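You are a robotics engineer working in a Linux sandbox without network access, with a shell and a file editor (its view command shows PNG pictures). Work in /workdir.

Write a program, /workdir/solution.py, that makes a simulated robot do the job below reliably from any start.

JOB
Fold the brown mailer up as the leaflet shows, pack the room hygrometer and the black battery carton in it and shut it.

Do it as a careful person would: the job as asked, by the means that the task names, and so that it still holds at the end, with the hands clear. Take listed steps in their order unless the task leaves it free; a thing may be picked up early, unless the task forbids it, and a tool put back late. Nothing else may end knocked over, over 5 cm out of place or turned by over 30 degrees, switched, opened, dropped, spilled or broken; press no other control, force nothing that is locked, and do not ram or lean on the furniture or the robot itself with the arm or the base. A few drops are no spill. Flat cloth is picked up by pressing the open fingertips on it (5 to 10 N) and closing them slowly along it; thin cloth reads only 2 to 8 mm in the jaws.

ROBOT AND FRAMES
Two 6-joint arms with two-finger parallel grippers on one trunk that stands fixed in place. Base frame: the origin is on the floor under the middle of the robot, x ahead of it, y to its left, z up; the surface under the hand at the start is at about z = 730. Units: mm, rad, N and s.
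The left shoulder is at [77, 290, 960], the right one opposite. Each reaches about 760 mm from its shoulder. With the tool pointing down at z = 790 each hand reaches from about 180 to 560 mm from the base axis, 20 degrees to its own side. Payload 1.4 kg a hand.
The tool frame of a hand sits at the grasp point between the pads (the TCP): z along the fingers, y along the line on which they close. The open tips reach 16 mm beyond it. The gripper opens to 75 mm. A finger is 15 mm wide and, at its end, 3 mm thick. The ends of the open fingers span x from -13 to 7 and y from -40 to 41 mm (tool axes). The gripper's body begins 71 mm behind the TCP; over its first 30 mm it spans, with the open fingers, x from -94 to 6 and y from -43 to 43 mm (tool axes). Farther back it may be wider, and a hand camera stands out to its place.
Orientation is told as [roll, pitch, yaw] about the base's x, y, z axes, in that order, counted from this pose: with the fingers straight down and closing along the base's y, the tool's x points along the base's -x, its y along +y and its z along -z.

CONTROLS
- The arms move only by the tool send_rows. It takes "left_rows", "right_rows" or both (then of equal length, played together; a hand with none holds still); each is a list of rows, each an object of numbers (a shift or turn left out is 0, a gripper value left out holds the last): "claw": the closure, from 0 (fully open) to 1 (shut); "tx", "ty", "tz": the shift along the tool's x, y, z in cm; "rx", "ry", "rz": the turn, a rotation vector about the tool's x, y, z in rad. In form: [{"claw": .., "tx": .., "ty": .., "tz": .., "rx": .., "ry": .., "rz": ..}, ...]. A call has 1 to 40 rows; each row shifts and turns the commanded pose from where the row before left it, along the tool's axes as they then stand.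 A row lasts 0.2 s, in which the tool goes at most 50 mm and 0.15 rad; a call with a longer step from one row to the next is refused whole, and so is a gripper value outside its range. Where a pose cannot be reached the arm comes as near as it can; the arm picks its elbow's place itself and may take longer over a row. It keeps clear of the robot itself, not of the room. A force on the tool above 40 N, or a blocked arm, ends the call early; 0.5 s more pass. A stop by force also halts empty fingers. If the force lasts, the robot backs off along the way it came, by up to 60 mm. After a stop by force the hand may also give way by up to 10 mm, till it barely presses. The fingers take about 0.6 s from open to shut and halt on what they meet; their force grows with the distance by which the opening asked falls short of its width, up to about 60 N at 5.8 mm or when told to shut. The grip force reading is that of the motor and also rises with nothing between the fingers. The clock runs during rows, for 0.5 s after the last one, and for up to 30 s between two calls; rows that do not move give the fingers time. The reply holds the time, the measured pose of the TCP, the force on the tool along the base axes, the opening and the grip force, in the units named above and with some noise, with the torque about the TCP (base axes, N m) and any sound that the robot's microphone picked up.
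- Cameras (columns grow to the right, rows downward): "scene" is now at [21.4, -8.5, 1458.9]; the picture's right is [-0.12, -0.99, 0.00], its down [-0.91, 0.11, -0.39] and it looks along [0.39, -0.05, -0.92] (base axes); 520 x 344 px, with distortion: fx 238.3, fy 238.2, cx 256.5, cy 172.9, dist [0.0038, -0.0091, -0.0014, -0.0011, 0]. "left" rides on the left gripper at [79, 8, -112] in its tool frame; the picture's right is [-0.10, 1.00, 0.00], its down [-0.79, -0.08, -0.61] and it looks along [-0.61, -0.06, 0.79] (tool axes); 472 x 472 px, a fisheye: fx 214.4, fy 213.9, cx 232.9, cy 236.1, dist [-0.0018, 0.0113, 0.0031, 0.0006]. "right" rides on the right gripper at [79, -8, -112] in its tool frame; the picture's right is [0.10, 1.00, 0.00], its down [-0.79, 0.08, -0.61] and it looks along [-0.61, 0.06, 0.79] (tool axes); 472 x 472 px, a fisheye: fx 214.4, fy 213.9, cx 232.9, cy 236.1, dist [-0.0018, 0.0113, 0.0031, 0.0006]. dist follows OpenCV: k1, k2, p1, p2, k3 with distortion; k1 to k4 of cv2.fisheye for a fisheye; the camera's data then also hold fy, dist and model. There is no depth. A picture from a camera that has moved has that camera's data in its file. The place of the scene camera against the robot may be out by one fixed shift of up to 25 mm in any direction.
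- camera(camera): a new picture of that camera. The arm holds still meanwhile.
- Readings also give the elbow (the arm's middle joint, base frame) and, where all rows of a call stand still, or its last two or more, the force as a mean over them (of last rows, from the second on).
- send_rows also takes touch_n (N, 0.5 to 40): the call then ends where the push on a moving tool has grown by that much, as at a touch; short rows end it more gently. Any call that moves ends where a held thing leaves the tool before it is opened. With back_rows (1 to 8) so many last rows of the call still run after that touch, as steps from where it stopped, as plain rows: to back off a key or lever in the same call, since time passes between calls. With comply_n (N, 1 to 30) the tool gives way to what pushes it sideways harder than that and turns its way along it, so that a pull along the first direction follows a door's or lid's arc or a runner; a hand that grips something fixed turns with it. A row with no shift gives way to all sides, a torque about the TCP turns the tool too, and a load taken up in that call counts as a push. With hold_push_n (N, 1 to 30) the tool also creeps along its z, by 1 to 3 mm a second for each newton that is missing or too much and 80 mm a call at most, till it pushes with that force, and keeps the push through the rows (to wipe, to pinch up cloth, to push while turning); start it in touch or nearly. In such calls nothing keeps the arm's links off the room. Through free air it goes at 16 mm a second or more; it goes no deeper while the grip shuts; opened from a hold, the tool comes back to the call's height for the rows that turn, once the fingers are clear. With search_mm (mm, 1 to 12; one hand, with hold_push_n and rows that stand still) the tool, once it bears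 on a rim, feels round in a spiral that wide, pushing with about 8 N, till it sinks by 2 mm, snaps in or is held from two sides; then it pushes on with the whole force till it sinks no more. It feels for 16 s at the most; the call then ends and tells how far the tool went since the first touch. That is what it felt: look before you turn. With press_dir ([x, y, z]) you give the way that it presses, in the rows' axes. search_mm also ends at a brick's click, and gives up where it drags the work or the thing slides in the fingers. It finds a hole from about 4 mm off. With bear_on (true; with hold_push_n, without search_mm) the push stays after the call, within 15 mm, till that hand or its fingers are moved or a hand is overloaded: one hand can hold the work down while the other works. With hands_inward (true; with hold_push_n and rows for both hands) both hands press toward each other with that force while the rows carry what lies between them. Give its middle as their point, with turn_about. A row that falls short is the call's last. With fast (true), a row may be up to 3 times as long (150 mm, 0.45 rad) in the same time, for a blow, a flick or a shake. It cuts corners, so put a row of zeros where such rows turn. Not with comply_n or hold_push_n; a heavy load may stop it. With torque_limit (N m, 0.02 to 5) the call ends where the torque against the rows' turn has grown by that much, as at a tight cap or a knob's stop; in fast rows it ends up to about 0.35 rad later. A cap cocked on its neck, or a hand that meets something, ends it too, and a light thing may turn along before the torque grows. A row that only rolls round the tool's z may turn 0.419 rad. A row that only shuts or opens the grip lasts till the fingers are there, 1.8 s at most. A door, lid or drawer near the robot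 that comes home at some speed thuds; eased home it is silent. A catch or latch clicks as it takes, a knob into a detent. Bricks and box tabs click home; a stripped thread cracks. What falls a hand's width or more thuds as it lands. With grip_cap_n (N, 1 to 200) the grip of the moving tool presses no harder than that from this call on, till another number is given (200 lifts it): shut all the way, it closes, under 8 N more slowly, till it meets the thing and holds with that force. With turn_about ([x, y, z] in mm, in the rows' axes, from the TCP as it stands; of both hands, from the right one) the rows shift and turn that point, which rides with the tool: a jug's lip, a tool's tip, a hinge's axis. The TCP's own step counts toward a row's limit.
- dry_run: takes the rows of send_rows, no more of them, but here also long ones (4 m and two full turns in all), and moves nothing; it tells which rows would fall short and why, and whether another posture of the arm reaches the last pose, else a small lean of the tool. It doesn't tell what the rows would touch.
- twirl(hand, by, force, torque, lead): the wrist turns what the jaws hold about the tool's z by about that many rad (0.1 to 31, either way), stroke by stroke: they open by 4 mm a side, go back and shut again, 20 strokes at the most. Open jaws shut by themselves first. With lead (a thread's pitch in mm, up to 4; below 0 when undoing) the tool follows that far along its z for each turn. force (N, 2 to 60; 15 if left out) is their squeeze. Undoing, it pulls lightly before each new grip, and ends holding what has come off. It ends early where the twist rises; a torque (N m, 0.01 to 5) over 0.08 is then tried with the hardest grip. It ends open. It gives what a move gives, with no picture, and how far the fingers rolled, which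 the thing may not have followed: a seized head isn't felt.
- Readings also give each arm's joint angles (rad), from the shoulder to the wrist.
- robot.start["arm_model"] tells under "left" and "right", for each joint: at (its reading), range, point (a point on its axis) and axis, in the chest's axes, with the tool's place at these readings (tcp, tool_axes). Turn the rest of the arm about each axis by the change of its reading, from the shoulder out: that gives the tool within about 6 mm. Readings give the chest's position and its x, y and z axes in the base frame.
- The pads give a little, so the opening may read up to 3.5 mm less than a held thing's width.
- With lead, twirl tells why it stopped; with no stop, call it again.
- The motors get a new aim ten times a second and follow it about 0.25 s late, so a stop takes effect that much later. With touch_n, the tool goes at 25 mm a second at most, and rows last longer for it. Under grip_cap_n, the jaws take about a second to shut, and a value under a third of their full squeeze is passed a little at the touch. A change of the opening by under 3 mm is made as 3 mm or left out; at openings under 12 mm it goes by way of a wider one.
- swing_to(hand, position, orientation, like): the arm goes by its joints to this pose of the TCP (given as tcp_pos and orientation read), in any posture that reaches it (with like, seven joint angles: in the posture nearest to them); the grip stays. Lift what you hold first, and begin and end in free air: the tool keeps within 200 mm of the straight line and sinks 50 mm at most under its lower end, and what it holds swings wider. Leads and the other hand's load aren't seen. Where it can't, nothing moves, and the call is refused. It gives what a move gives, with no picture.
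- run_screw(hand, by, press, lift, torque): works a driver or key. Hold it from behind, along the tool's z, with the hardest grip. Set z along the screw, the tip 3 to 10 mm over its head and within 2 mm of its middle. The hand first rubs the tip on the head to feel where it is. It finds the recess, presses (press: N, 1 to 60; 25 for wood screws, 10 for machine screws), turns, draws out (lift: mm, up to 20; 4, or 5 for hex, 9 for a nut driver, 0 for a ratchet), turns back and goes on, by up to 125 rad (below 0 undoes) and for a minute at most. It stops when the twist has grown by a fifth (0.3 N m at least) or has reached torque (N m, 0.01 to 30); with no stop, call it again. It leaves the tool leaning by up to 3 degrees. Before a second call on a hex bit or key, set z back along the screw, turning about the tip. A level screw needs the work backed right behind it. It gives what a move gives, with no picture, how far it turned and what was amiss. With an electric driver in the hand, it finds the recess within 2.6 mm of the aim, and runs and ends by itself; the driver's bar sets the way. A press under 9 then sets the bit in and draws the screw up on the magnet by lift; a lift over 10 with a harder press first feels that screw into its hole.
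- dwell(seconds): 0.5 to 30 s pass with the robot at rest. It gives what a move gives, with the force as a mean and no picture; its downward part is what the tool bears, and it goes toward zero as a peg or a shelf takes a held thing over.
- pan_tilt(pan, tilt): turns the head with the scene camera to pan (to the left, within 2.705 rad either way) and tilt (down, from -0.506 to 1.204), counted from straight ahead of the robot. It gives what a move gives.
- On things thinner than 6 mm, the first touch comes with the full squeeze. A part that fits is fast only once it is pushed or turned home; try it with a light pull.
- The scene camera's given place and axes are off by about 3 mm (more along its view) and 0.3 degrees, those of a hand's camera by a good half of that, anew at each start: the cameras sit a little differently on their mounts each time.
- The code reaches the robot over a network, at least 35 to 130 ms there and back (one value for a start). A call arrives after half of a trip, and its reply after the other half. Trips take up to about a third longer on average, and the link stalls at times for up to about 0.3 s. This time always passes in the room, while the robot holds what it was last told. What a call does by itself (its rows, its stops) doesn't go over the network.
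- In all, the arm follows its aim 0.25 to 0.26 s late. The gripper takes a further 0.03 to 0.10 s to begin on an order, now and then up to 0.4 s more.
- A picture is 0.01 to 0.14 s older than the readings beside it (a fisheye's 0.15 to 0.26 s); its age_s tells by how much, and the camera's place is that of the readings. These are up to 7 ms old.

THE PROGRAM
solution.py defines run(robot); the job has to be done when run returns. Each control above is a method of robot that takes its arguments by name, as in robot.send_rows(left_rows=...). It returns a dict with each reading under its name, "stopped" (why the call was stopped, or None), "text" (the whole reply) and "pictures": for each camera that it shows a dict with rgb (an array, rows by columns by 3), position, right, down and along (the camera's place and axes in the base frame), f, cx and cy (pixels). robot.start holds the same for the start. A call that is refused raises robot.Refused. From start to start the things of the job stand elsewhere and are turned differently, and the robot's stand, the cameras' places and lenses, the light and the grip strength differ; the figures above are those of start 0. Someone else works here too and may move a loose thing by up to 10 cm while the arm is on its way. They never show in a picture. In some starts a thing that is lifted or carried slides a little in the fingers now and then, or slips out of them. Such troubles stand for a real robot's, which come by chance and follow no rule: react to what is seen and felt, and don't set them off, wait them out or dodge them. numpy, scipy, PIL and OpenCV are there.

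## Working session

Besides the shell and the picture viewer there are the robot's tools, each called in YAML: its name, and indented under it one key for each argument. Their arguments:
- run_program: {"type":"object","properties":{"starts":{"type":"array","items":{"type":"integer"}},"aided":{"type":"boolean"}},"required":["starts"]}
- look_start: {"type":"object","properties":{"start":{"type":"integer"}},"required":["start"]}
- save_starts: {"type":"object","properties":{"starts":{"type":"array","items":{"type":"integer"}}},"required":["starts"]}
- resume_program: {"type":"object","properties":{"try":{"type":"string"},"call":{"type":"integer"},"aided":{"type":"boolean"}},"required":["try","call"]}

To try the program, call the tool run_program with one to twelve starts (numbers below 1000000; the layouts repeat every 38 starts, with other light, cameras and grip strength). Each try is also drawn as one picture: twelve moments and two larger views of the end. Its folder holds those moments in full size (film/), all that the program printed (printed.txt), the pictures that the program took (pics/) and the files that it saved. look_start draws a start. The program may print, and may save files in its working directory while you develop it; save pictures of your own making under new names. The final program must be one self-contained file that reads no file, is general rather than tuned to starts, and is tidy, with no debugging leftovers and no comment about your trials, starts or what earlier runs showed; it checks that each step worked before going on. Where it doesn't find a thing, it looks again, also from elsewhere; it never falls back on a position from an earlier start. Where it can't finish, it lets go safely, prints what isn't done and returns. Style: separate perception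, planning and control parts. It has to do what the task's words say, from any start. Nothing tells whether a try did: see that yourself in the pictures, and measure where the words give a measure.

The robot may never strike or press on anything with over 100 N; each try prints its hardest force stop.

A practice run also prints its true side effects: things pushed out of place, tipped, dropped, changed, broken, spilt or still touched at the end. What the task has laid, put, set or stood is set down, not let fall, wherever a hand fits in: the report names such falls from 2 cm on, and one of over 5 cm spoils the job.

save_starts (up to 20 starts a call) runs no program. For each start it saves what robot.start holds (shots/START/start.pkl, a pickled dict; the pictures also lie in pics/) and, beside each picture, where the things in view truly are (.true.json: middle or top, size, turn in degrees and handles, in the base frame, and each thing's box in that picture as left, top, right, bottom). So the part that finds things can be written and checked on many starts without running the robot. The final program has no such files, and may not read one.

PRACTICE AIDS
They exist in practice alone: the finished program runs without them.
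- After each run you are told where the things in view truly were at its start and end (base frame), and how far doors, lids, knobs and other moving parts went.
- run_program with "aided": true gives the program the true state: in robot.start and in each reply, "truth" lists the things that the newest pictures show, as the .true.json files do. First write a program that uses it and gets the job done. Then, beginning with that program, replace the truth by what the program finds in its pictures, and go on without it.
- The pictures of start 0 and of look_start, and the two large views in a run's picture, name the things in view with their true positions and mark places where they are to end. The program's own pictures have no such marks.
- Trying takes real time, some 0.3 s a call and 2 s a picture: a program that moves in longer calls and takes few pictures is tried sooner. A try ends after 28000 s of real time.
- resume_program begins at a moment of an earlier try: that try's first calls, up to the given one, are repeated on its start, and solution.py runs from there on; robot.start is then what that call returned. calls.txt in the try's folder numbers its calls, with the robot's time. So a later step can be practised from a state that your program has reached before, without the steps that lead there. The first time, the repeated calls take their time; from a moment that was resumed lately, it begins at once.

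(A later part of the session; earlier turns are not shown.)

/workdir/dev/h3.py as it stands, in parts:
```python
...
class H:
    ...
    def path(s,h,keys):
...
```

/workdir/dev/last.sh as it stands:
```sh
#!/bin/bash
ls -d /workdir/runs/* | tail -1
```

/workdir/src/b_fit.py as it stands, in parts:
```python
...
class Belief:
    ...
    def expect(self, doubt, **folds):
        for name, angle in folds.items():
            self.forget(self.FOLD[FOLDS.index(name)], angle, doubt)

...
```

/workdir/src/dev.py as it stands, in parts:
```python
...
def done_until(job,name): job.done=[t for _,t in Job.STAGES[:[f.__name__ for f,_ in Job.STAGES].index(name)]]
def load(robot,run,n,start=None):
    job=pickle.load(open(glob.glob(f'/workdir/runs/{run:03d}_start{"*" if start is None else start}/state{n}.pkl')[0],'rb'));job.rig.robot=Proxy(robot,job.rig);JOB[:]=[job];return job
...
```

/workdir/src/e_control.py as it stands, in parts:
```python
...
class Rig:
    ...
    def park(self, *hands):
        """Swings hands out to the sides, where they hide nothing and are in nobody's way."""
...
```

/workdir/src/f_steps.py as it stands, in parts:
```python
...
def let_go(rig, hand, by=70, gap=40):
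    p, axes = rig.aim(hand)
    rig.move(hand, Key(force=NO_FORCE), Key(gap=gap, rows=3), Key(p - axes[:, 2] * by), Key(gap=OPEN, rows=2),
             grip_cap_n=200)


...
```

```bash
cd /workdir && cat src/f_steps.py
```

```text
from e_control import *

# ============================================================================================
# Control: the single moves of the job
# ============================================================================================


def grip(rig, hand, thinnest=0.6, thickest=4.5):
    """Shuts the jaws with their full force and checks that they hold card."""
    for attempt in range(4):
        if rig.gap(hand) < thickest and rig.squeeze(hand) > 0.8 * rig.strength:
            break
        if attempt % 2:
            rig.move(hand, Key(gap=thickest + 5, rows=2))
        elif rig.gap(hand) < thickest:
            rig.move(hand, Key(gap=0), grip_cap_n=25)
        rig.move(hand, Key(gap=0), rest=3, grip_cap_n=200)
    if not thinnest < rig.gap(hand) < thickest:
        raise Trouble(f"the {hand} hand missed its grip")


def let_go(rig, hand, by=70, gap=40):
    p, axes = rig.aim(hand)
    rig.move(hand, Key(force=NO_FORCE), Key(gap=gap, rows=3), Key(p - axes[:, 2] * by), Key(gap=OPEN, rows=2),
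             grip_cap_n=200)


def measure(rig, hand, name, *angles):
    """The angle of a fold, which should lie near one of these."""
    rig.belief.expect(7, **{name: angles[0]})
    rig.see(hand, [{name: angle} for angle in angles])
    return rig.belief.folds[name]


def motion_to(belief, place):
    """The shift in the box frame and the degrees of turn that take the box to a place."""
    return belief.axes.T @ vec(*(place - belief.place)[:2], 0), wrapped(place[2] - belief.place[2])


def drag(rig, place):
    """Slides the flat blank to a place under the shut fingertips of both hands."""
    belief = rig.belief
    shift, spin = motion_to(belief, place)
    square = belief.axes.T @ about(UP, -90)
    middle = square @ Y * np.clip(370 - (belief.place[0] + place[0]) / 2, -30, 40)
    spots = {hand: middle + about(UP, -spin / 2) @ square @ at(hand, 112, 0, CARD) for hand in SIDE}
    for _ in range(3):
        rig.play({hand: [hover(spots[hand] + 50 * UP, square @ sided(hand, 60, 14, 8))] for hand in SIDE})
        before = belief.place
        for hand in SIDE:
            rig.see(hand)
        if norm(belief.place - before) < 25:
            break
    shift, spin = motion_to(belief, place)
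    rig.play({hand: [Key(spots[hand] + 8 * UP, gap=0), Key(spots[hand], rows=2), Key(force=-6 * UP)] for hand in SIDE})
    shares = np.linspace(0, 1, int(max(2, norm(shift) / 15, abs(spin) / 5)) + 1)
    paths = {hand: [about(UP, spin * t) @ spots[hand] + shift * t for t in shares] for hand in SIDE}
    rig.play({hand: [Key(b, force=3.6 * unit(b - a) - 6 * UP, rows=1) for a, b in zip(path, path[1:])]
              for hand, path in paths.items()}, rest=2)
    ends = {hand: rig.where(hand)[0] * vec(1, 1, 0) for hand in SIDE}
    rig.play({hand: [Key(end + CARD * UP, force=-3 * UP, rows=2), Key(end + 60 * UP, force=NO_FORCE), Key(gap=OPEN, rows=2)]
              for hand, end in ends.items()})
    belief.move_to(place, 8, 3)
    for hand in SIDE:
        rig.see(hand)


def carry(rig, hands, place):
    """Slides the box that these hands hold to a place."""
    (shift, spin), keys = motion_to(rig.belief, place), {}
    shares = np.linspace(0, 1, int(max(norm(shift) / 10, abs(spin) / 3)) + 2)[1:]
    for hand in hands:
        p, axes = rig.aim(hand)
        way = [Key(about(UP, spin * t) @ p + shift * t, about(UP, spin * t) @ axes, rows=1) for t in shares]
        keys[hand] = [Key(force=NO_FORCE, rows=2), *way, Key(force=rig.force(hand), rows=2)]
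    rig.play(keys, rest=2)
    rig.belief.move_to(place, 6, 3)
    rig.see(hands[0])


def pinch_front(rig, hand):
    """One fingertip pins the blank at the front crease; the other takes the front wall's free edge
    and levers it up. The first time this only sets the crease; then the wall is gripped and raised."""
    u, angle, lean = -70 * SIDE[hand], rig.belief.folds["F"], -4
    edge, axes = front_point(u, WALL, angle) * vec(1, 1, 0), pinch_axes(hand, lean)
    gap = WALL * np.cos(rad(angle)) + 5

    def inner(gap):
        return finger(axes, gap, Y, 6)

    rig.approach(hand, hover(edge - 14 * Y + 30 * UP, axes, finger(axes, OPEN, -Y, 6)))
    rig.trim(hand, Key(edge - 8 * Y + 12 * UP, gap=gap, tip=finger(axes, gap, -Y, 6)))
    rig.move(hand, Key(edge - 8 * Y, rows=2), Key(force=-6 * UP, rows=2), Key(edge + 9 * Y, force=5 * Y - 6 * UP, rows=4),
             Key(force=5 * Y - 22 * UP), Key(force=-22 * UP, rows=1))
    while lean < 3 and rig.torque(hand)[0] < -0.1:
        lean += 0.6
        rig.move(hand, Key(axes=pinch_axes(hand, lean)))
    rig.move(hand, Key(gap=0, rows=1), grip_cap_n=7)
    tip, leaning = inner(rig.gap(hand)), pinch_axes(hand, lean + 42)
    pivot = rig.aim(hand, tip)[0]
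    rig.move(hand, Key(pivot, pinch_axes(hand, lean + 3), tip=tip, rows=2), rest=0)
    rig.move(hand, Key(pivot, pinch_axes(hand, lean + 10), rows=3), rest=0, grip_cap_n=17)
    rig.move(hand, Key(pivot, leaning), rest=0)
    if angle < 9:
        rig.move(hand, Key(pivot, force=-12 * UP, gap=OPEN, tip=inner(OPEN), rows=2), Key(pivot + 20 * UP, force=NO_FORCE),
                 Key(pivot + 45 * UP, pinch_axes(hand, 5)), grip_cap_n=200)
        rig.belief.disturb(12, 2)
        return measure(rig, hand, "F", 12, 0, 24)
    depth = WALL * np.sin(rad(angle)) - 1

    def closing(gap):
        p = front_point(pivot[0], WALL - np.hypot(gap, depth), lean + 45 + deg(np.arctan2(depth, gap)), CARD / 2)
        return Key(p, leaning, -7 * UP, gap, inner(gap), rows=2)

    rig.move(hand, Key(force=-10 * UP, gap=54, tip=inner(54), rows=2))
    rig.move(hand, *map(closing, (42, 30, 20, 12, 6, 0)), rest=3, grip_cap_n=200)
    rig.move(hand, Key(front_point(u, WALL - depth, 105), pinch_axes(hand, 15)),
             Key(front_point(u, WALL - depth, 85), pinch_axes(hand, 0), -2 * UP), Key(gap=50, rows=2),
             Key(front_point(u, 85, 90), force=NO_FORCE), Key(gap=OPEN, rows=1))
    rig.belief.disturb(12, 3)
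    return measure(rig, hand, "F", 65, 45, 25, 10)


def hold_front(rig, hand):
    v = front_point(0, WALL / 2, rig.belief.folds["F"])[1]
    above = front_grip(hand, v, 95)
    rig.approach(hand, hover(above.p, above.axes))
    rig.trim(hand, Key(front_grip(hand, v).p, gap=60))
    rig.move(hand, Key(front_grip(hand).p, gap=0, rows=5), rest=3, grip_cap_n=200)
    grip(rig, hand)
    rig.move(hand, Key(force=-8 * UP))
    rig.belief.expect(4, F=89)
    rig.belief.disturb(3, 1)


def leave_front(rig, hand, rest_angle):
    p = rig.aim(hand)[0]
    rig.move(hand, Key(force=NO_FORCE), Key(p - 8 * Y, gap=50, rows=3), Key(p - 10 * Y + 70 * UP), Key(gap=OPEN, rows=1))
    rig.belief.disturb(4, 1)
    measure(rig, hand, "F", rest_angle)


def overfold_front(rig, hand):
    """Bends the held front wall far inward, so that it springs back less."""
    p, axes = rig.aim(hand)
    keys = [turned(p, axes, -HALF_WIDTH * Y, about(-X, angle)) for angle in range(0, 53, 4)]
    keys = [key for key in keys if rig.reaches(hand, key)]
    rig.move(hand, *keys[1:], rest=2)
    rig.move(hand, *keys[::-1])
    rig.belief.disturb(6, 2)


def tilted(rig, hand, angle, force):
    """The held box tilted about its bottom edge on this hand's side."""
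    return turned(*rig.aim(hand), at(hand, HALF_LENGTH, 0, 0), about(-SIDE[hand] * Y, angle), -force * UP)


def reach_under(rig, hand, u, v, axes):
    """The other hand tilts the box while this hand's shut fingers slip under a flap, up to (u, v)."""
    holder = OTHER[hand]
    rig.approach(hand, hover(at(hand, u + 45, v, 55), axes))
    rig.trim(hand, Key(at(hand, u + 50, v, 45), gap=0, rows=3))
    level = Key(*rig.aim(holder), rig.force(holder))
    rig.move(hand, Key(at(hand, u + 55, v, 22)), rest=0)
    rig.move(holder, tilted(rig, holder, 9, 3), rest=2)
    rig.move(hand, Key(at(hand, u + 30, v, 13)), Key(at(hand, u, v, 11)), rest=2)
    rig.move(holder, level)


def fold_front_ear(rig, hand):
    name, folds = hand[0] + "fe", rig.belief.folds
    first = min(folds[name], 90) - 20
    above = front_ear_key(hand, folds, first, height=110)
    rig.approach(hand, hover(above.p, above.axes))
    folds = rig.belief.folds
    rig.move(hand, Key(front_ear_key(hand, folds, first).p, gap=0))
    rig.move(hand, *(front_ear_key(hand, folds, angle, 1) for angle in np.linspace(first + 20, 168, 9)), rest=2)
    rig.move(hand, *(front_ear_key(hand, folds, angle) for angle in (142, 116, 90, 64)))
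    rig.move(hand, Key(rig.aim(hand)[0] + at(hand, 15, 0, 80)), Key(gap=OPEN, rows=2))
    return measure(rig, hand, name, 90, 60, 30, 0)


def fold_back_ear(rig, hand):
    """Folds the ear while the back wall still lies flat."""
    name, folds = hand[0] + "be", rig.belief.folds
    start = back_ear_key(hand, folds, max(25, folds[name] - 20))
    if folds[name] < 30:
        reach_under(rig, hand, 143, HALF_WIDTH + 25, start.axes)
    else:
        rig.approach(hand, hover(start.p + at(hand, 45, 0, 40), start.axes))
        rig.trim(hand, Key(start.p + at(hand, 30, 0, 0), gap=0))
    rig.move(hand, start, *(back_ear_key(hand, folds, angle, 1.5) for angle in np.linspace(max(25, folds[name]), 168, 8)),
             back_ear_key(hand, folds, 168, 3), rest=2)
    rig.move(hand, *(back_ear_key(hand, folds, angle) for angle in (140, 115, 90, 65)), Key(at(hand, 135, 90, 100)),
             Key(gap=OPEN, rows=2))
    return measure(rig, hand, name, 88, 60, 30, 0)


def hold_back_ear(rig, hand):
    def above(lean):
        key = back_ear_grip(hand, rig.belief.folds, lean)
        return hover(key.p + 42 * UP, key.axes, key.tip)

    leans = max(-12, rig.belief.folds["B"] - 55) + np.arange(0, 30, 2)
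    lean = next((lean for lean in leans if rig.reaches(hand, above(lean), 0.1)), leans[-1])
    rig.approach(hand, above(lean))
    folds, name = rig.belief.folds, hand[0] + "be"
    rig.trim(hand, Key(back_ear_grip(hand, folds, lean).p, gap=50),
             Key(back_ear_grip(hand, {**folds, name: 90}, lean).p, gap=10, rows=4))
    grip(rig, hand)
    rig.move(hand, Key(force=-8 * UP))
    rig.belief.expect(4, **{name: 91})


def turn_back(rig, hand):
    """Raises the back wall by its held ear, as far toward upright as the arm can go."""
    (p, axes), angle = rig.aim(hand), rig.belief.folds["B"]
    keys = []
    for goal in np.linspace(angle, UPRIGHT, int(abs(UPRIGHT - angle) / 5) + 2)[1:]:
        key = turned(p, axes, HALF_WIDTH * Y, about(X, goal - rig.belief.folds["B"]))
        if goal > angle + 50 or ease(rig.belief, rig.belief.place, hand, Key(key.p, key.axes, tip=rig.arms[hand].tip)) < 10:
            break
        keys.append((goal, key))
    if not keys:
        raise Trouble("the back wall is out of reach")
    rig.move(hand, *(key for _, key in keys), rest=2)
    rig.belief.expect(4, B=keys[-1][0])
    rig.belief.disturb(5, 2)


def stand(rig, hand, name):
    """Sets the held front or back wall upright, watched by the other hand's camera."""
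    side = 1 if name == "B" else -1
    for _ in range(3):
        rig.see(OTHER[hand])
        by = UPRIGHT - rig.belief.folds[name]
        if abs(by) < 1:
            return
        rig.move(hand, turned(*rig.aim(hand), side * HALF_WIDTH * Y, about(side * X, by)), rest=2)
        rig.belief.expect(2, **{name: UPRIGHT})


def clamp_ears(rig, hand):
    """Takes both ears of one side in one grip, which holds the front and the back wall upright.
    The other hand begins at its back ear, then sets the front wall."""
    other, p, axes = OTHER[hand], at(hand, 105, 3, 14), sided(hand, 0, 0, 22)
    rig.approach(hand, hover(p - 95 * axes[:, 2], axes))
    rig.trim(hand, Key(p, gap=40), Key(gap=0, rows=5), rest=4, grip_cap_n=12)
    rig.move(hand, Key(force=-8 * UP))
    let_go(rig, other)
    hold_front(rig, other)
    stand(rig, other, "F")
    rig.move(hand, Key(force=NO_FORCE))
    rig.move(hand, Key(), rest=2, grip_cap_n=200)
    grip(rig, hand, thickest=7)
    rig.move(hand, Key(force=-8 * UP))
    leave_front(rig, other, UPRIGHT)


def roll_wall(rig, hand):
    """Rolls a side wall over the ears while the other hand holds the box down."""
    holder = OTHER[hand]
    reach_under(rig, hand, 215, -8, roll_key(hand, 0).axes)
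    level = Key(*rig.aim(holder), rig.force(holder))
    rig.move(holder, tilted(rig, holder, -3, 10))
    for angles in ((20, 40, 60), (80, 100, 120), (140, 155, 170), (185, 200), (215, 230), (245, 260)):
        rig.move(hand, *(roll_key(hand, angle) for angle in angles))
        rig.belief.expect(5, **rolled_folds(hand, angles[-1]))
    rig.move(holder, level)


def seat_wall(rig, hand):
    """Squeezes the rolled wall flat and presses it down until its tabs click into the bottom."""
    clicks = rig.clicks
    rig.move(hand, Key(at(hand, 100, -8, 18), wall_grip(hand).axes, NO_FORCE, 28, TIP, rows=2))
    for _ in range(3):
        for _ in range(4):
            rig.move(hand, Key(force=NO_FORCE, gap=22, rows=2), wall_grip(hand, z=18), Key(gap=0, rows=2), rest=4, grip_cap_n=200)
            if rig.gap(hand) < 10.5:
                break
        rig.move(hand, Key(rig.where(hand)[0]), rest=3, grip_cap_n=7)
        for force in (8, 14, 19):
            if rig.clicks == clicks:
                rig.move(hand, Key(force=-force * UP), rest=3)
        if rig.clicks > clicks:
            rig.belief.expect(3, **{hand[0] + "o": 90, hand[0] + "t": 82, hand[0] + "i": 98})
            return
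    raise Trouble(f"the {hand} wall did not click in")


def hold_wall(rig, hand):
    key = wall_grip(hand)
    rig.approach(hand, hover(key.p - 95 * key.axes[:, 2], key.axes))
    rig.trim(hand, Key(key.p, gap=36), Key(gap=0, rows=3), rest=3, grip_cap_n=200)
    grip(rig, hand, 5, 12)
    rig.move(hand, Key(force=-8 * UP))


def leave_wall(rig, hand):
    rig.move(hand, Key(force=NO_FORCE), Key(gap=40, rows=4), wall_grip(hand, z=110), Key(gap=OPEN), rest=2, grip_cap_n=200)
    rig.belief.disturb(3, 1)
    rig.see(hand)


def spot_item(rig, name, item, near=None, floor=0.0):
    """Looks for an item with a camera, on the whole table or near a spot (x, y, yaw)."""
    height, picture = floor + item.size[2], rig.picture(name)
    if near is None:
        corner, cell, shape = (*WHOLE_TABLE[0][:2], height), *WHOLE_TABLE[1:]
    else:
        corner, cell, shape = (*(near[:2] - 150), height), 2, (150, 150)
    top = rig.top_view(name, picture, corner, cell, shape)
    score, *spot = item.find(top, range(-180, 180, 10))
    score, *spot = item.find(top, spot[2] + np.arange(-8, 9, 2))
    return score, vec(*spot)


def in_box_frame(belief, spot):
    return vec(*(belief.axes.T @ (vec(*spot[:2], TABLE_Z) - belief.origin))[:2], spot[2] - belief.place[2])


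def pick(rig, item, spot):
    """Picks an item up from a spot on the table. Returns the hand and its outward lean."""
    hand = "left" if in_box_frame(rig.belief, spot)[0] < 0 else "right"
    for height in (80, 40, 40, 40, 40):
        target = in_box_frame(rig.belief, spot)
        axes, out, width = grasp_choice(rig.belief, hand, item, target)
        rig.move(hand, hover(vec(*target[:2], height), axes))
        rig.trim(hand)
        score, seen = spot_item(rig, hand, item, spot)
        if score < 0.55:
            raise Trouble(f"the {item.name} is not where it was")
        spot, shift = seen, norm((seen - spot)[:2]) + abs(wrapped(seen[2] - spot[2], 180))
        if height < 50 and shift < 8:
            break
    target = in_box_frame(rig.belief, spot)
    rig.move(hand, Key(vec(*target[:2], 30), grasp_choice(rig.belief, hand, item, target)[0]), Key(vec(*target[:2], 2), pace=10),
             Key(force=-4 * UP), rest=2)
    floor = rig.where(hand)[0] * UP + vec(*target[:2], 0)
    rig.move(hand, Key(floor + 2 * UP, force=NO_FORCE))
    rig.move(hand, Key(gap=0), rest=6, grip_cap_n=12)
    rig.move(hand, Key(floor + 35 * UP, pace=10), carrying=True)
    if abs(rig.gap(hand) - width) > 6:
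        raise Trouble(f"the {item.name} was missed")
    return hand, out


def put_in(rig, hand, out):
    """Carries the held item low over the table, lifts it over the side wall and sets it down."""
    above = set_down_key(hand, out, 84)
    rig.move(hand, Key(rig.aim(hand)[0], above.axes, swing=True), Key(at(hand, 200, above.p[1], 35)),
             Key(at(hand, 175, above.p[1], 84)), carrying=True)
    rig.look(hand)
    rig.trim(hand, above, set_down_key(hand, out, 20), Key(set_down_key(hand, out, 4).p, pace=8), Key(force=-4 * UP),
             rest=2, carrying=True)
    rig.move(hand, Key(rig.where(hand)[0], force=NO_FORCE), Key(gap=rig.gap(hand) + 10, rows=3), rest=2)
    rig.move(hand, set_down_key(hand, out, 90), Key(gap=OPEN), grip_cap_n=200)


def hold_lid(rig, hand):
    key = lid_grip(hand, rig.belief.folds)
    rig.approach(hand, hover(key.p - 105 * key.axes[:, 2], key.axes))
    rig.trim(hand, lid_grip(hand, rig.belief.folds), Key(gap=0, rows=4), rest=2, grip_cap_n=200)
    grip(rig, hand)
    rig.move(hand, Key(force=-10 * UP))


def fold_wing(rig, hand):
    """Folds a wing right onto the lid, which the other hand holds; it springs back to square."""
    name = hand[0] + "w"
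    first = min(rig.belief.folds[name], 90) - 25
    start = wing_key(hand, rig.belief.folds, first)
    rig.approach(hand, hover(start.p - 70 * start.axes[:, 2], start.axes))
    folds = rig.belief.folds
    rig.trim(hand, Key(gap=0, rows=3), wing_key(hand, folds, first))
    rig.move(hand, *(wing_key(hand, folds, angle, 5) for angle in np.linspace(first + 25, 170, 10)),
             wing_key(hand, folds, 170, 7), rest=2)
    rig.move(hand, *(wing_key(hand, folds, angle) for angle in (140, 115, 90, 65)), Key(at(hand, 150, 10, 210)),
             Key(gap=OPEN, rows=2))
    rig.belief.disturb(3, 2)
    rig.belief.expect(3, L=folds["L"] + 2)
    return measure(rig, hand, name, 92, 0)


def lid_angle(belief):
    return belief.folds["L"] + belief.folds["B"] - 90


def crease_tuck(rig, hand):
    """Takes the tuck flap by its faces and bends it forward, while the other hand holds the box."""
    def key(tuck, gap=0.0):
        return crease_key(hand, lid_angle(rig.belief), tuck, gap)

    first = rig.belief.folds["T"]
    start = key(first, OPEN)
    rig.approach(hand, hover(start.p - 45 * start.axes[:, 2], start.axes, start.tip))
    rig.trim(hand, key(first, 40), key(first, 20), key(first, 10), key(first), rest=3, grip_cap_n=200)
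    grip(rig, hand)
    keys = [crease_key(hand, -2, tuck) for tuck in range(int(first) + 6, 96, 6)]
    keys = [key for key in keys if rig.reaches(hand, key)]
    rig.move(hand, *keys, rest=3)
    rig.move(hand, crease_key(hand, 0, 60), crease_key(hand, 0, 42))
    let_go(rig, hand)
    rig.belief.expect(3, L=1)
    rig.belief.expect(8, T=42)


def wedge_tuck(rig, hand):
    """Presses the tuck flap under with one fingertip till the other finger backs the lid."""
    def landing(height):
        key = wedge_key(hand, lid_angle(rig.belief), rig.belief.folds["T"], 0, OPEN)
        return hover(key.p + height * UP, key.axes, key.tip)

    rig.approach(hand, landing(30), Key(rig.aim(hand)[0] + 45 * UP))
    lid, first = lid_angle(rig.belief), rig.belief.folds["T"]
    rig.trim(hand, Key(landing(0).p, pace=10))
    for share in (0.1, 0.2, 0.35, 0.5, 0.65, 0.8, 0.9, 1):
        tuck = first + share * (120 - first)
        rig.follow(hand, wedge_key(hand, np.interp(share, (0, 0.2), (lid, max(lid, 18))), tuck, -8 * share,
                                   np.interp(tuck, (70, 120), (30, 0)), np.interp(share, (0, 0.3), (0, 3))))
    rig.follow(hand, wedge_key(hand, max(lid, 18), 120, -8, 0, 3), rest=3)
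    rig.belief.expect(5, L=max(lid, 18), T=117)


def close_lid(rig, hand):
    """Swings the wedged lid down till the tuck flap is behind the front wall, then presses it home."""
    rig.arms[hand].bias *= 0.4
    for lid in (20, 30, 40, 50, 60, 68, 75):
        rig.move(hand, wedge_key(hand, lid, 120, lid - 26, 0, 2))
    axes, gap = rig.aim(hand)[1], rig.gap(hand)
    p = rig.where(hand, finger(axes, gap, UP))[0]
    rig.move(hand, Key(p, axes, -3 * UP, gap, finger(axes, gap, UP), rows=1),
             Key(p, sided(hand, 90, 20, 8), -4 * UP, OPEN, finger(axes, OPEN, UP), rows=6))
    for z, force in ((85, 4), (75, 5), (66, 6), (66, 12)):
        rig.move(hand, Key(vec(p[0], p[1] - 4, z), force=-force * UP), rest=2)
    rig.move(hand, Key(force=NO_FORCE), Key(vec(p[0], p[1], 150)), rest=3)
    rig.belief.disturb(10, 3)
    rig.belief.expect(5, T=90)
    return measure(rig, hand, "L", 90, 75, 55, 35)
```

```bash
cd /workdir && cat src/g_job.py src/dev.py; cat dev/full.py; cat solution.py; ls dev
```

```text
from f_steps import *

# ============================================================================================
# The job: its stages, their checks and the way back from trouble
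# ============================================================================================


class Job:
    def __init__(self, rig):
        self.rig, self.done = rig, []
        self.first_hand, self.wall_hand = "left", None

    @property
    def folds(self):
        return self.rig.belief.folds

    def better_place(self, needs, slack=5.0):
        """Where the box should go for the next step; None if it lies well enough."""
        table, belief = self.rig.table(), self.rig.belief
        cost, place = needs.best_place(table, belief)
        return place if needs.cost(table, belief, belief.place) > cost + slack else None

    def shift(self, needs, *holders):
        for _ in range(3):
            place = self.better_place(needs)
            if place is None:
                return
            if len(holders) == 1:
                self.rig.park(OTHER[holders[0]])
            carry(self.rig, holders, place)

    def survey(self):
        rig = self.rig
        rig.park(*SIDE)
        for tilt in (1.1, 0.95, 1.2):
            rig.robot.pan_tilt(pan=0, tilt=tilt)
            rig.overview = rig.picture("scene")
            guesses = blank_guesses(rig.top_view("scene", rig.overview, *WHOLE_TABLE))
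            rig.belief.move_to(guesses[0], 25, 4)
            if rig.look("scene", picture=rig.overview, places=guesses):
                return
        raise Trouble("the mailer was not found")

    def raise_front(self):
        rig = self.rig
        costs = {hand: pinch_needs(hand).best_place(rig.table(), rig.belief)[0] for hand in SIDE}
        hand = self.first_hand = min(costs, key=costs.get)
        for _ in range(6):
            for _ in range(5):
                place = self.better_place(pinch_needs(hand))
                if place is None:
                    break
                drag(rig, stroke_toward(rig.table(), rig.belief.place, place))
            rig.park(OTHER[hand])
            if pinch_front(rig, hand) > 42:
                return
        raise Trouble("the front wall does not stay up")

    def fold_ears(self, hand, last):
        rig, holder = self.rig, OTHER[hand]
        rig.park(hand)
        hold_front(rig, holder)
        self.shift(ear_needs(hand), holder)
        if max(self.folds["lfe"], self.folds["rfe"]) < 20:
            overfold_front(rig, holder)
        for name, fold in (("fe", fold_front_ear), ("be", fold_back_ear)):
            if not any(self.folds[hand[0] + name] > 78 or fold(rig, hand) > 78 for _ in range(3)):
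                raise Trouble("an ear does not stay folded")
        self.shift(raise_needs() if last else ear_needs(holder), holder)
        leave_front(rig, holder, 73)

    def first_ears(self):
        self.fold_ears(OTHER[self.first_hand], False)

    def second_ears(self):
        self.fold_ears(self.first_hand, True)

    def first_wall(self):
        rig, hand = self.rig, OTHER[self.first_hand]
        rig.park(OTHER[hand])
        hold_back_ear(rig, hand)
        turn_back(rig, hand)
        while self.folds["B"] < 85:
            hand = OTHER[hand]
            hold_back_ear(rig, hand)
            self.shift(roll_needs(), hand, OTHER[hand])
            let_go(rig, OTHER[hand])
            turn_back(rig, hand)
        stand(rig, hand, "B")
        clamp_ears(rig, OTHER[hand])
        roll_wall(rig, hand)
        seat_wall(rig, hand)
        self.wall_hand = hand
        leave_wall(rig, hand)
        let_go(rig, OTHER[hand], 100)

    def second_wall(self):
        rig, hand = self.rig, OTHER[self.wall_hand]
        hold_wall(rig, self.wall_hand)
        self.shift(roll_needs(), self.wall_hand)
        roll_wall(rig, hand)
        seat_wall(rig, hand)
        leave_wall(rig, hand)
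        self.shift(shut_needs(), self.wall_hand)
        leave_wall(rig, self.wall_hand)

    def pack(self, item):
        rig = self.rig
        rig.park(*SIDE)
        score, spot = spot_item(rig, "scene", item)
        if score < 0.55:
            raise Trouble(f"the {item.name} was not found")
        hand, out = pick(rig, item, spot)
        put_in(rig, hand, out)
        rig.see(hand)
        score, spot = spot_item(rig, hand, item, rig.belief.place, CARD)
        if score < 0.4:
            raise Trouble(f"the {item.name} is not in the box")

    def pack_hygrometer(self):
        self.pack(HYGROMETER)

    def pack_carton(self):
        self.pack(CARTON)

    def fold_wings(self):
        rig = self.rig
        rig.park(*SIDE)
        for hand in ("right", "left"):
            hold_lid(rig, OTHER[hand])
            if not any(self.folds[hand[0] + "w"] > 80 or fold_wing(rig, hand) > 80 for _ in range(3)):
                raise Trouble("a wing does not stay folded")
            let_go(rig, OTHER[hand], 80)
            rig.park("left")

    def fold_tuck(self):
        hold_front(self.rig, "left")
        crease_tuck(self.rig, "right")
        leave_front(self.rig, "left", 89.5)
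        self.rig.park("left")

    def shut(self):
        wedge_tuck(self.rig, "right")
        if close_lid(self.rig, "right") < 85:
            raise Trouble("the lid does not stay shut")
        self.rig.park(*SIDE)

    STAGES = [
        (survey, "finding the mailer"),
        (raise_front, "raising the front wall"),
        (first_ears, "folding the ears of one side"),
        (second_ears, "folding the ears of the other side"),
        (first_wall, "rolling one side wall"),
        (second_wall, "rolling the other side wall"),
        (pack_hygrometer, "packing the hygrometer"),
        (pack_carton, "packing the battery carton"),
        (fold_wings, "folding the lid's wings"),
        (fold_tuck, "folding the tuck flap"),
        (shut, "shutting the lid"),
    ]

    def run(self):
        for stage, title in self.STAGES:
            if title not in self.done:
                stage(self)
                self.done.append(title)


def run(robot):
    Job(Rig(robot)).run()
"""development hooks: logging against the truth, marks, offline check"""
import os,sys,glob,pickle,traceback,time
from g_job import *
import g_job,f_steps,e_control,b_fit
sys.path.insert(0,'/workdir/dev');import coll
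OFF=bool(os.environ.get('OFF'))
K=Key
np.set_printoptions(precision=1,suppress=True,linewidth=200)
SHORT={'front wall':'F','back wall':'B','lid':'L','tuck flap':'T'}
for a,b in (('left','l'),('right','r')):
    SHORT.update({a+' front ear':b+'fe',a+' back ear':b+'be',a+' outer wall':b+'o',a+' wall top':b+'t',a+' inner wall':b+'i',a+' lid wing':b+'w'})
KNOWN='time_s,left_tcp_pos,left_orientation,left_force,left_mean force,left_wrist_torque,left_finger_gap,left_finger_force,left_joint angles,left_elbow,chest position,chest axes'.split(',')+['head pan, tilt']
def f3(v): return ','.join(str(int(round(x))) for x in v)
def say(*a): print(*a) if OFF else print(*a,file=open('log.txt','a'))
def site():
    fr=[f for f in traceback.extract_stack() if os.path.basename(f.filename) in('f_steps.py','g_job.py','solution.py','x.py')]
    return f'{fr[-1].name[:11]}:{fr[-1].lineno}' if fr else ''
def draw(view,x,scale=2):
    folds=folds_of(x);ev=Evidence(view,x,folds,2);cam=view.placed(x);R,t=panel_frames(folds)
    im=cv2.resize(view.rgb[...,::-1],None,fx=scale,fy=scale,interpolation=cv2.INTER_CUBIC)
    for i,f,rr in zip(ev.strokes,ev.flat,ev.likeness):
        uv=(cam.project(np.array([f-STROKE_HALF[i]*.4,f+STROKE_HALF[i]*.4])@R[STROKE_PANEL[i]].T+t[STROKE_PANEL[i]])+.5)*scale-.5;v=rr[3:6].max()
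        cv2.line(im,*(tuple(np.round(a*16).astype(int)) for a in uv),(255,0,0) if v==UNSEEN else (0,200,0) if v>.4 else (0,0,255),1,cv2.LINE_AA,4)
    return im
def hand_points(gap):
    P=[];L=[]
    for z in (-71,-86,-101,-130,-160):
        for a in np.arange(16)*np.pi/8:
            c,n=np.cos(a),np.sin(a);m=max(abs(c),abs(n))**(.6 if z>-110 else 0);P.append((-44+(50 if z>-110 else 38)*c/m,(43 if z>-110 else 38)*n/m,z));L.append('body')
    for x in np.linspace(-85,0,5):
        for y in (-25,0,25): P.append((x,y,-71));L.append('body')
    for t in np.linspace(0,1,7): P.append((-10+t*95,0,-150+t*30));L.append('cam')
    for d in np.array(np.meshgrid(*[(-13,13)]*3)).reshape(3,-1).T: P.append(vec(88,0,-120)+d);L.append('cam')
    for z in (16,0,-20,-32,-45,-58):
        for x in np.linspace(6,max(-5+(z-16)*1.0,-85),5):
            for sg in(-1,1):
                for th in (0,min(3+.23*(16-z),44-gap/2) ): P.append((x,sg*(gap/2+th),z));L.append('fin')
    return np.array(P,float),np.array(L)
OUT={n:np.array(PANELS[n][1],np.float32) for n in NAMES}
def clearance(p,R,gap,folds,fingers):
    P,L=hand_points(gap)
    if not fingers: P,L=P[L!='fin'],L[L!='fin']
    W=p+P@R.T;T,S=panel_frames(folds);best=(W[:,2].min(),L[W[:,2].argmin()],'table')
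    for k,n in enumerate(NAMES):
        loc=(W-S[k])@T[k]
        for i in np.flatnonzero(np.abs(loc[:,2])<12):
            d=np.hypot(max(0,-cv2.pointPolygonTest(OUT[n],(float(loc[i,0]),float(loc[i,1])),True)),loc[i,2])-1.4
            if d<best[0]: best=(d,L[i],n)
    return best
class Proxy:
    """counts calls and keeps the truth"""
    def __init__(s,robot,rig): s.robot,s.rig,s.start,s.Refused=robot,rig,robot.start,getattr(robot,'Refused',Exception)
    def __getattr__(s,name):
        def call(**kw):
            s.rig.n+=1;r=getattr(s.robot,name)(**kw);s.rig.truth(r);return r
        return call
FITS=[]
_init=Fit.__init__
def _spy(self,view,*a): _init(self,view,*a);FITS.append((self,view))
Fit.__init__=_spy
class Dev(Rig):
    def __init__(s,robot):
        s.n=0;s.ang={};s.things={};s.shown={};s.tb=None;s.at='';s.hands=[];s.clear=vec(99,99,99);s.truth(robot.start);Rig.__init__(s,Proxy(robot,s))
    def truth(s,r):
        got=r.get('truth') or []
        for t in got:
            s.things[t['name']]=t
            if t['name']=='brown mailer': s.tb=t
            elif 'now' in t and t['name'].startswith('brown'): s.ang[SHORT[t['name'][13:]]]=t['now']
        names={SHORT.get(t['name'][13:]):t for t in got if 'now' in t}
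        for e,w in (('fe','F'),('be','B')):
            for k in ('l'+e,'r'+e):
                if w not in names and k in names and abs(names[k]['now']-90)<12 and 'axis' in names[k]: s.ang[w]=round(deg(np.arctan2(abs(names[k]['axis'][2]),np.hypot(*names[k]['axis'][:2]))),1)
    def state(s):
        if not s.tb: return ''
        b=s.belief.axes.T@(np.array(s.tb['centre'])-s.belief.origin);new={k:round(v) for k,v in s.ang.items()}
        o=f" box{f3(b)},y{wrapped(s.tb['yaw']-deg(s.belief.mean[2])):.0f}"+(f",t{s.tb['tilt']} " if s.tb['tilt'] else ' ')+' '.join(f'{k}={v}' for k,v in sorted(new.items()) if abs(v-s.shown.get(k,0))>1)
        s.shown.update({k:v for k,v in new.items() if abs(v-s.shown.get(k,0))>1})
        for name,t in s.things.items():
            if not name.startswith(('brown','goal')) and 'centre' in t:
                c=np.array([*t['centre'],t.get('yaw',0)],float);old=s.shown.setdefault(name,c)
                if norm(c[:3]-old[:3])>4 or abs(wrapped(c[3]-old[3]))>4:
                    s.shown[name]=c;o+=f" [{name[-6:]} {f3(s.belief.axes.T@(c[:3]-s.belief.origin))},y{wrapped(c[3]-s.belief.place[2]):.0f}"+(f",t{t['tilt']}]" if t.get('tilt') else ']')
        return o
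    def play(s,keys,**kw):
        s.clear=vec(999,999,999);s.pan=(99,'','');lead=Arm.lead;swing=any(k[-1].swing for k in keys.values())
        def spy(arm,*a):
            o=lead(arm,*a);qc={h:A.loaded+A.drift*JOINT_PLAY for h,A in s.arms.items()}
            s.clear=np.minimum(s.clear,[coll.dbody(arm.hand,qc[arm.hand]),coll.darm(qc['left'],qc['right']),100*joint_margin(qc[arm.hand])])
            if OFF and os.environ.get('PC'): s.pan=min(s.pan,clearance(*s.in_box(arm.hand,a[0],np.zeros(3)),arm.gap,s.belief.folds,swing))
            return o
        Arm.lead=spy
        try: Rig.play(s,keys,**kw)
        finally: Arm.lead=lead
    def send(s,rows,options):
        if OFF:
            s.n+=1;s.clicks+=1
            for h,A in s.arms.items(): A.q=A.wanted;s.reply[h+'_finger_gap']=max(A.gap,3)
            if min(s.clear*vec(1,1,2))<float(os.environ.get('CL',5)): say(site(),'clear',f3(s.clear),*(f3(s.where(h)[0]) for h in rows))
            if s.pan[0]<float(os.environ.get('PC',6)): say(site(),'PANEL',round(s.pan[0]),*s.pan[1:],*(f3(s.where(h)[0]) for h in rows))
            return
        s.hands=list(rows);s.at=site();return Rig.send(s,rows,options)
    def read(s,r):
        Rig.read(s,r);o=f'{s.n} {s.at}'
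        with open('joints.pkl','ab') as f:
            for h in s.hands: A=s.arms[h];pickle.dump((s.n,s.at,h,A.wanted,A.loaded,A.drift,A.q,A.force,r[h+'_force'],solve_joints(h,*A.command)),f)
        note=[l[:70] for l in r['text'].split('\n') if not (l.split(':')[0].replace('right','left') in KNOWN or 'joints allow' in l or 'stops so far' in l)]
        for h in s.hands:
            (p,R),(p1,R1)=s.where(h),s.aim(h);a=deg(rotvec_of(R@R1.T))
            o+=f" {h[0]} {f3(p)} e{f3(p-p1)}"+(f" r{f3(a)}" if norm(a)>3 else '')+f" F{f3(s.belief.axes.T@r[h+'_force'])} g{r[h+'_finger_gap']:.0f}"+(f"/{r[h+'_finger_force']:.0f}" if r[h+'_finger_force']>2 else '')
        say(o+s.state(),f'CLEAR {f3(s.clear)}' if min(s.clear)<3 else '',note or '')
    def picture(s,name):
        if OFF: return s.robot.start['pictures'][name]
        picture=Rig.picture(s,name)
        pickle.dump(dict(name=name,pic=picture,at=site(),reply={k:v for k,v in s.reply.items() if k!='pictures'},belief=s.belief,arms=s.arms,ang=s.ang,tb=s.tb,things=s.things),open(f'pic{s.n:03d}{name[0]}.pkl','wb'));return picture
    def look(s,name,guesses=({},),picture=None,places=None):
        if OFF:
            if places: s.belief.mean[:3]=*s.tb['centre'][:2],rad(s.tb['yaw'])
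            return True
        sd=np.sqrt(np.diag(s.belief.covariance))[s.belief.FOLD];FITS.clear();t=time.process_time();ok=Rig.look(s,name,guesses,picture,places);f=s.belief.folds
        fit,view=max(FITS,key=lambda p:p[0].score())
        say(f"{s.n} LOOK {name[0]} q{fit.quality:.2f}{'' if ok else ' BAD'} c{fit.cost:.0f} n{len(fit.found)}"+(f" s{f3([p[0].score() for p in FITS[:5]])}" if len(FITS)>1 else '')+(f" tip {f3(s.where(name)[0])}" if name in SIDE else f' at {f3(s.belief.place)}')+s.state(),*(f'{k}~{f[k]:.0f}({s.ang.get(k,0):.0f})' for k,d in zip(FOLDS,sd) if d>4.5 or abs(f[k]-s.ang.get(k,f[k]))>4))
        cv2.imwrite(f'fit{s.n:03d}{name[0]}.jpg',draw(view,fit.x))
        return ok
def mark(job,tag):
    rig=job.rig
    if OFF: return say('==',tag,f3(rig.belief.place)) if os.environ.get('V') else None
    robot,reply=rig.robot,rig.reply;rig.robot=None;rig.reply={k:v for k,v in reply.items() if k!='pictures'}
    pickle.dump(job,open(f'state{rig.n}.pkl','wb'));rig.robot,rig.reply=robot,reply;say('== mark',rig.n,tag,f3(rig.belief.place),f"t{reply['time_s']:.0f}")
JOB=[]
def done_until(job,name): job.done=[t for _,t in Job.STAGES[:[f.__name__ for f,_ in Job.STAGES].index(name)]]
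def load(robot,run,n,start=None):
    job=pickle.load(open(glob.glob(f'/workdir/runs/{run:03d}_start{"*" if start is None else start}/state{n}.pkl')[0],'rb'));job.rig.robot=Proxy(robot,job.rig);JOB[:]=[job];return job
def new(robot):
    job=Job(Dev(robot));JOB[:]=[job];return job
def marked(f,name):
    def g(*a,**k):
        mark(JOB[0],name);return f(*a,**k)
    g.__name__=name;return g
Job.STAGES=[(marked(f,f.__name__),t) for f,t in Job.STAGES]
for name in 'pinch_front clamp_ears roll_wall seat_wall crease_tuck close_lid fold_wing put_in'.split(): setattr(g_job,name,marked(getattr(g_job,name),'  '+name))
_spot=f_steps.spot_item
def spot(rig,name,item,near=None,floor=0.0):
    t=rig.things.get(item.name)
    if OFF: return .8,vec(*t['centre'][:2],t['yaw'])
    score,p=_spot(rig,name,item,near,floor)
    say(f"{rig.n} SPOT {name[0]} {item.name[-6:]} s{score:.2f} {f3(p)}",f"off {f3(p[:2]-t['centre'][:2])},y{wrapped(p[2]-t['yaw'],180):.0f}" if t else '');return score,p
f_steps.spot_item=g_job.spot_item=spot
_best=Needs.best_place
def best(self,table,belief):
    cost,place=_best(self,table,belief)
    if not OFF or os.environ.get('V') or cost>25: say(f'   {site()} place {f3(place)} cost {self.table_cost(table,place):.0f}+{self.reach_cost(belief,place):.0f} here {f3(belief.place)} {self.table_cost(table,belief.place):.0f}+{self.reach_cost(belief,belief.place):.0f} edge {table.edge:.0f}')
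    return cost,place
Needs.best_place=best
def guard(f):
    def run(robot):
        try: f(robot);say('END',JOB[0].rig.n,' '.join(f'{k}={v:.0f}' for k,v in JOB[0].rig.ang.items()))
        except Exception as e: say('EXC',repr(e)[:200],[f'{f.name}:{f.lineno}' for f in traceback.extract_tb(e.__traceback__)[1:] if 'dev.py' not in f.filename])
    return run
import sys; sys.path.insert(0,'/workdir/src')
from dev import *
@guard
def run(robot):
    new(robot).run()
import sys; sys.path.insert(0,'/workdir/src')
from dev import *
@guard
def run(robot):
    job=load(robot,74,247,33);rig=job.rig;rig.belief.expect(3,lw=93)
    rig.park('left');g_job.crease_tuck(rig,'right');job.done=[t for _,t in job.STAGES[:-1]];job.run()
__pycache__
cam.py
coll.npy
coll.py
ed.py
err28.pkl
err29.pkl
feas.py
fitc.py
fitk.py
full.py
h0.py
h1.py
h2.py
h3.py
kin.py
kin0.py
last.sh
mont.py
off.py
off.sh
probe.pkl
reach.py
st3.py
steps.py
t1.py
t10.py
t11.py
t12.py
t13.py
t14.py
t1g.py
t2.py
t20.py
t21.py
t22.py
t23.py
t24.py
t25.py
t26.py
t3.py
t4.py
t5.py
t6.py
t7.py
t8.py
t9.py
top.py
vis.py
```

```bash
cd /workdir && cat > solution.py <<'E'
import sys; sys.path.insert(0,'/workdir/src')
from dev import *
@guard
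def run(robot):
    job=load(robot,74,247,33);rig=job.rig;rig.belief.expect(3,lw=93)
    let_go(rig,'right',80);rig.park('left');done_until(job,'fold_tuck');job.run()
E
tail -5 runs/074_start33/log.txt | cut -c1-200; ls runs/074_start33/state*
```

```text
256 fold_wing:375 l -140,70,146 e0,-3,-2 F0,1,1 g0/45 box0,2,2,y1   
257 fold_wing:376 l -59,62,152 e-2,3,2 F-3,-7,0 g0/45 box-1,4,2,y-0 lw=172  
258 fold_wing:378 l -149,9,213 e1,-1,3 F1,-1,-2 g75 box0,3,2,y1 lw=101  
259 LOOK l q0.65 c0 n46 s39,34,43,37 tip -148,9,213 box0,2,2,y0  rw~89(93) lw~28(101)
EXC Trouble('a wing does not stay folded') ['run:5', 'run:160', 'fold_wings:132']
runs/074_start33/state0.pkl
runs/074_start33/state100.pkl
runs/074_start33/state117.pkl
runs/074_start33/state135.pkl
runs/074_start33/state150.pkl
runs/074_start33/state157.pkl
runs/074_start33/state161.pkl
runs/074_start33/state176.pkl
runs/074_start33/state185.pkl
runs/074_start33/state197.pkl
runs/074_start33/state20.pkl
runs/074_start33/state205.pkl
runs/074_start33/state217.pkl
runs/074_start33/state224.pkl
runs/074_start33/state229.pkl
runs/074_start33/state241.pkl
runs/074_start33/state247.pkl
runs/074_start33/state253.pkl
runs/074_start33/state3.pkl
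runs/074_start33/state33.pkl
runs/074_start33/state46.pkl
runs/074_start33/state75.pkl
```

resume_program:
  try: "074_start33"
  call: 247
  aided: true

```text
start 33: the program ran to its end; ended at 572 s after 42 calls; force stops 0; side effects: none; picture: runs/076_start33/film.png
truly, at the start (base frame, mm): brown mailer middle [316.0, 45.0, 731.0], turned -85.0 degrees; room hygrometer middle [335.0, 432.0, 740.0], turned -175.0 degrees; brown mailer inside top [320.0, 45.0, 733.0], turned -85.0 degrees; black battery carton middle [345.0, -243.0, 738.0], turned -122.0 degrees; brown mailer left wall top middle [299.0, 219.0, 731.0], turned to 0.0 degrees (shut 90.0, open 0.0); brown mailer left outer wall middle [303.0, 184.0, 731.0], turned to 0.0 degrees (shut 90.0, open 0.0); brown mailer left inner wall middle [296.0, 253.0, 731.0], turned to 0.0 degrees (shut 90.0, open 0.0); brown mailer right front ear middle [233.0, -98.0, 731.0], turned to -0.0 degrees (shut 90.0, open 0.0); brown mailer left back ear middle [400.0, 188.0, 731.0], turned to 0.0 degrees (shut 90.0, open 0.0); brown mailer right outer wall middle [329.0, -94.0, 731.0], turned to 0.0 degrees (shut 90.0, open 0.0); brown mailer front wall middle [219.0, 36.0, 731.0], turned to 0.0 degrees (shut 90.0, open 0.0); brown mailer right wall top middle [333.0, -129.0, 731.0], turned to 0.0 degrees (shut 90.0, open 0.0); brown mailer left front ear middle [207.0, 170.0, 731.0], turned to -0.0 degrees (shut 90.0, open 0.0); brown mailer right inner wall middle [336.0, -163.0, 731.0], turned to 0.0 degrees (shut 90.0, open 0.0); brown mailer right back ear middle [425.0, -80.0, 731.0], turned to 0.0 degrees (shut 90.0, open 0.0); brown mailer left lid wing middle [500.0, 184.0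, 731.0], turned to 0.0 degrees (shut 90.0, open 0.0)
truly, at the end (base frame, mm): brown mailer middle [380.0, 38.0, 731.0], turned -90.0 degrees; room hygrometer middle [373.0, 96.0, 743.0], turned 2.0 degrees; brown mailer inside top [384.0, 38.0, 733.0], turned -90.0 degrees; black battery carton middle [374.0, -9.0, 741.0], turned 1.0 degrees; brown mailer tuck flap middle [324.0, 38.0, 866.0], turned to 71.6 degrees (shut 90.0, open 0.0); brown mailer lid middle [397.0, 38.0, 837.0], turned to 47.7 degrees (shut 90.0, open 0.0); brown mailer front wall middle [313.0, 38.0, 763.0], turned to 89.4 degrees (shut 90.0, open 0.0); brown mailer right lid wing middle [381.0, -57.0, 821.0], turned to 93.2 degrees (shut 90.0, open 0.0); brown mailer left lid wing middle [379.0, 134.0, 821.0], turned to 92.7 degrees (shut 90.0, open 0.0); brown mailer right wall top middle [381.0, -67.0, 795.0], turned to 80.7 degrees (shut 90.0, open 0.0); brown mailer left wall top middle [379.0, 143.0, 795.0], turned to 81.6 degrees (shut 90.0, open 0.0); brown mailer right front ear middle [344.0, -67.0, 762.0], turned to 89.6 degrees (shut 90.0, open 0.0); brown mailer right inner wall middle [381.0, -63.0, 765.0], turned to 98.6 degrees (shut 90.0, open 0.0); brown mailer left inner wall middle [379.0, 140.0, 764.0], turned to 97.7 degrees (shut 90.0, open 0.0); brown mailer right outer wall middle [381.0, -70.0, 763.0], turned to 89.6 degrees (shut 90.0, open 0.0); brown mailer left outer wall middle [379.0, 147.0, 763.0], turned to 89.6 degrees (shut 90.0, open 0.0)
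truly, parts that move: brown mailer left wall top turns from 90 (shut) to 0 (open) degrees: 0 at the start, 0 to 81.6 on the way, 81.6 at the end; brown mailer left outer wall turns from 90 (shut) to 0 (open) degrees: 0 at the start, 0 to 89.6 on the way, 89.6 at the end; brown mailer left inner wall turns from 90 (shut) to 0 (open) degrees: 0 at the start, 0 to 97.8 on the way, 97.7 at the end; brown mailer right front ear turns from 90 (shut) to 0 (open) degrees: -0 at the start, -0 to 89.6 on the way, 89.6 at the end; brown mailer left back ear turns from 90 (shut) to 0 (open) degrees: 0 at the start, 0 to 0 on the way, 0 at the end; brown mailer right outer wall turns from 90 (shut) to 0 (open) degrees: 0 at the start, 0 to 89.6 on the way, 89.6 at the end; brown mailer front wall turns from 90 (shut) to 0 (open) degrees: 0 at the start, 0 to 90.2 on the way, 89.4 at the end; brown mailer right wall top turns from 90 (shut) to 0 (open) degrees: 0 at the start, 0 to 80.7 on the way, 80.7 at the end
```

```bash
cd /workdir && cat $(sh dev/last.sh)/log.txt | cut -c1-190
```

```text
248 let_go:24 r 128,65,234 e1,-2,1 F0,-1,-2 g75 box3,0,1,y-1   
249 run:6 l -440,-93,239 e2,0,-1 F1,0,-1 g75 box3,0,1,y-1   
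== mark 249 fold_tuck 376,41,-88 t499
250 hold_front:127 l -74,-69,94 e-2,-1,-1 F0,3,0 g75 box3,0,1,y-1   
251 LOOK l q0.75 c4 n41 tip -77,-68,93 box0,2,1,y-0  rw~88(93)
252 hold_front:128 l -72,-68,25 e0,0,-3 F-1,1,2 g60 box-1,2,1,y-0   
253 hold_front:129 l -72,-67,25 e0,-1,-3 F-1,-1,1 g2/58 box-2,5,1,y-0  [carton 44,-1,11,y91]  
254 hold_front:131 l -73,-69,23 e-1,-2,-5 F0,1,11 g2/58 box-2,5,2,y-0   
== mark 254   crease_tuck 374,38,-89 t508
255 crease_tuck:396 r 92,68,254 e-2,-1,0 F1,-4,-1 g75 box-2,5,2,y-0   
256 LOOK r q0.79 c2 n36 tip 95,62,254 box0,1,2,y-1 
257 crease_tuck:397 r 61,68,222 e1,0,-2 F1,-2,0 g2/58 box0,1,1,y-1   
258 crease_tuck:401 r 63,42,202 e3,0,1 F0,0,4 g2/58 box0,1,1,y-1 L=-1 T=79  
259 crease_tuck:402 r 64,48,216 e4,2,-1 F1,-3,0 g2/58 box0,1,2,y-1 L=1 T=44  ['the left forearm leant on something, up to 5 N']
260 let_go:24 r 115,15,254 e3,0,3 F-1,2,1 g75 box0,1,2,y-1 T=40  
261 leave_front:138 l -70,-77,100 e2,3,2 F0,1,-2 g75 box0,1,1,y-1   
262 LOOK l q0.65 c2 n43 tip -67,-73,101 box0,5,1,y0  F~89(90) T~43(40)
263 fold_tuck:140 l -440,-100,238 e1,0,-2 F2,-2,-1 g75 box0,5,1,y0   
== mark 263 shut 374,40,-89 t535
264 wedge_tuck:414 r 2,47,250 e2,2,-4 F3,-6,-2 g75 box0,5,1,y0   
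265 LOOK r q0.83 c2 n25 tip 4,47,251 box1,5,1,y0  T~41(40)
266 wedge_tuck:416 r 1,44,226 e1,0,1 F-1,4,2 g75 box1,5,1,y0 T=42  
267 wedge_tuck:419 r -1,17,211 e-1,3,-4 F-2,5,2 g61 box1,5,1,y0 B=91 L=12 T=44  
268 wedge_tuck:419 r 1,-14,201 e1,-2,1 F0,5,4 g66 box1,5,1,y0 L=16 T=60  
269 wedge_tuck:419 r 3,-17,189 e3,-3,-2 F2,-1,5 g69 box1,5,1,y0 T=71  
270 wedge_tuck:419 r 3,-18,182 e3,-5,0 F2,-2,4 g67 box1,5,1,y0 L=18 T=78  
271 wedge_tuck:419 r -3,-16,178 e-3,-5,4 F0,-2,4 g61 box1,6,1,y0 T=82  
272 wedge_tuck:419 r -3,-12,168 e-3,-4,1 F1,-4,4 g54 box1,6,1,y0 L=20 T=95  
273 wedge_tuck:419 r -3,-6,168 e-3,-1,5 F3,-4,4 g48 box1,6,1,y0 L=18 T=99  
274 wedge_tuck:419 r -3,1,162 e-3,3,3 F0,-4,4 g42 box1,5,1,y0 T=113  
275 wedge_tuck:421 r -1,3,158 e-1,5,-1 F-2,1,3 g39 box2,5,1,y0 T=123  
== mark 275   close_lid 374,41,-89 t552
276 close_lid:429 r -3,0,156 e-3,5,0 F-2,4,4 g39/2 box2,5,1,y0   
277 close_lid:429 r -1,-17,144 e-1,3,2 F-1,3,4 g39 box4,2,1,y0 L=26 [carton 50,-4,11,y91]  
278 close_lid:429 r -1,-30,129 e-1,2,3 F-2,2,3 g39/3 box4,2,1,y0 L=36  
279 close_lid:429 r 0,-41,112 e0,0,3 F-3,0,3 g39/2 box4,2,1,y0 L=47  
280 close_lid:429 r 2,-52,85 e2,-5,-4 F0,-1,3 g39/3 box4,2,1,y0 L=63 T=119  
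281 close_lid:429 r 2,-54,69 e2,-5,-4 F0,-1,4 g40/4 box4,2,1,y0 L=71  
282 close_lid:429 r 1,-49,61 e1,0,2 F-1,0,5 g39 box3,7,1,y0 L=74 [carton 49,1,11,y91]  
283 close_lid:432 r 3,-16,88 e1,8,-3 F1,-1,3 g75 box2,7,1,y-1 T=72 [ometer -55,1,13,y91]  
284 close_lid:435 r 4,-21,82 e2,7,-3 F0,0,6 g75 box3,7,1,y-1 L=78  
285 close_lid:435 r 4,-21,81 e2,7,6 F2,0,12 g75 box3,7,1,y-1   
286 close_lid:435 r 5,-20,80 e3,8,14 F3,-4,18 g75 box3,7,1,y-1   
287 close_lid:435 r 6,-21,78 e4,7,12 F2,-3,24 g75 box3,7,1,y-1   
288 close_lid:436 r 5,-20,149 e4,4,-1 F0,-1,-2 g75 box3,6,1,y-1 L=48  
289 LOOK r q0.44 c4 n23 s-1,0,1,-11 tip 14,-15,148 box10,11,1,y3  L~52(48) T~80(72)
EXC Trouble('the lid does not stay shut') ['run:6', 'run:165', 'shut:145']
```

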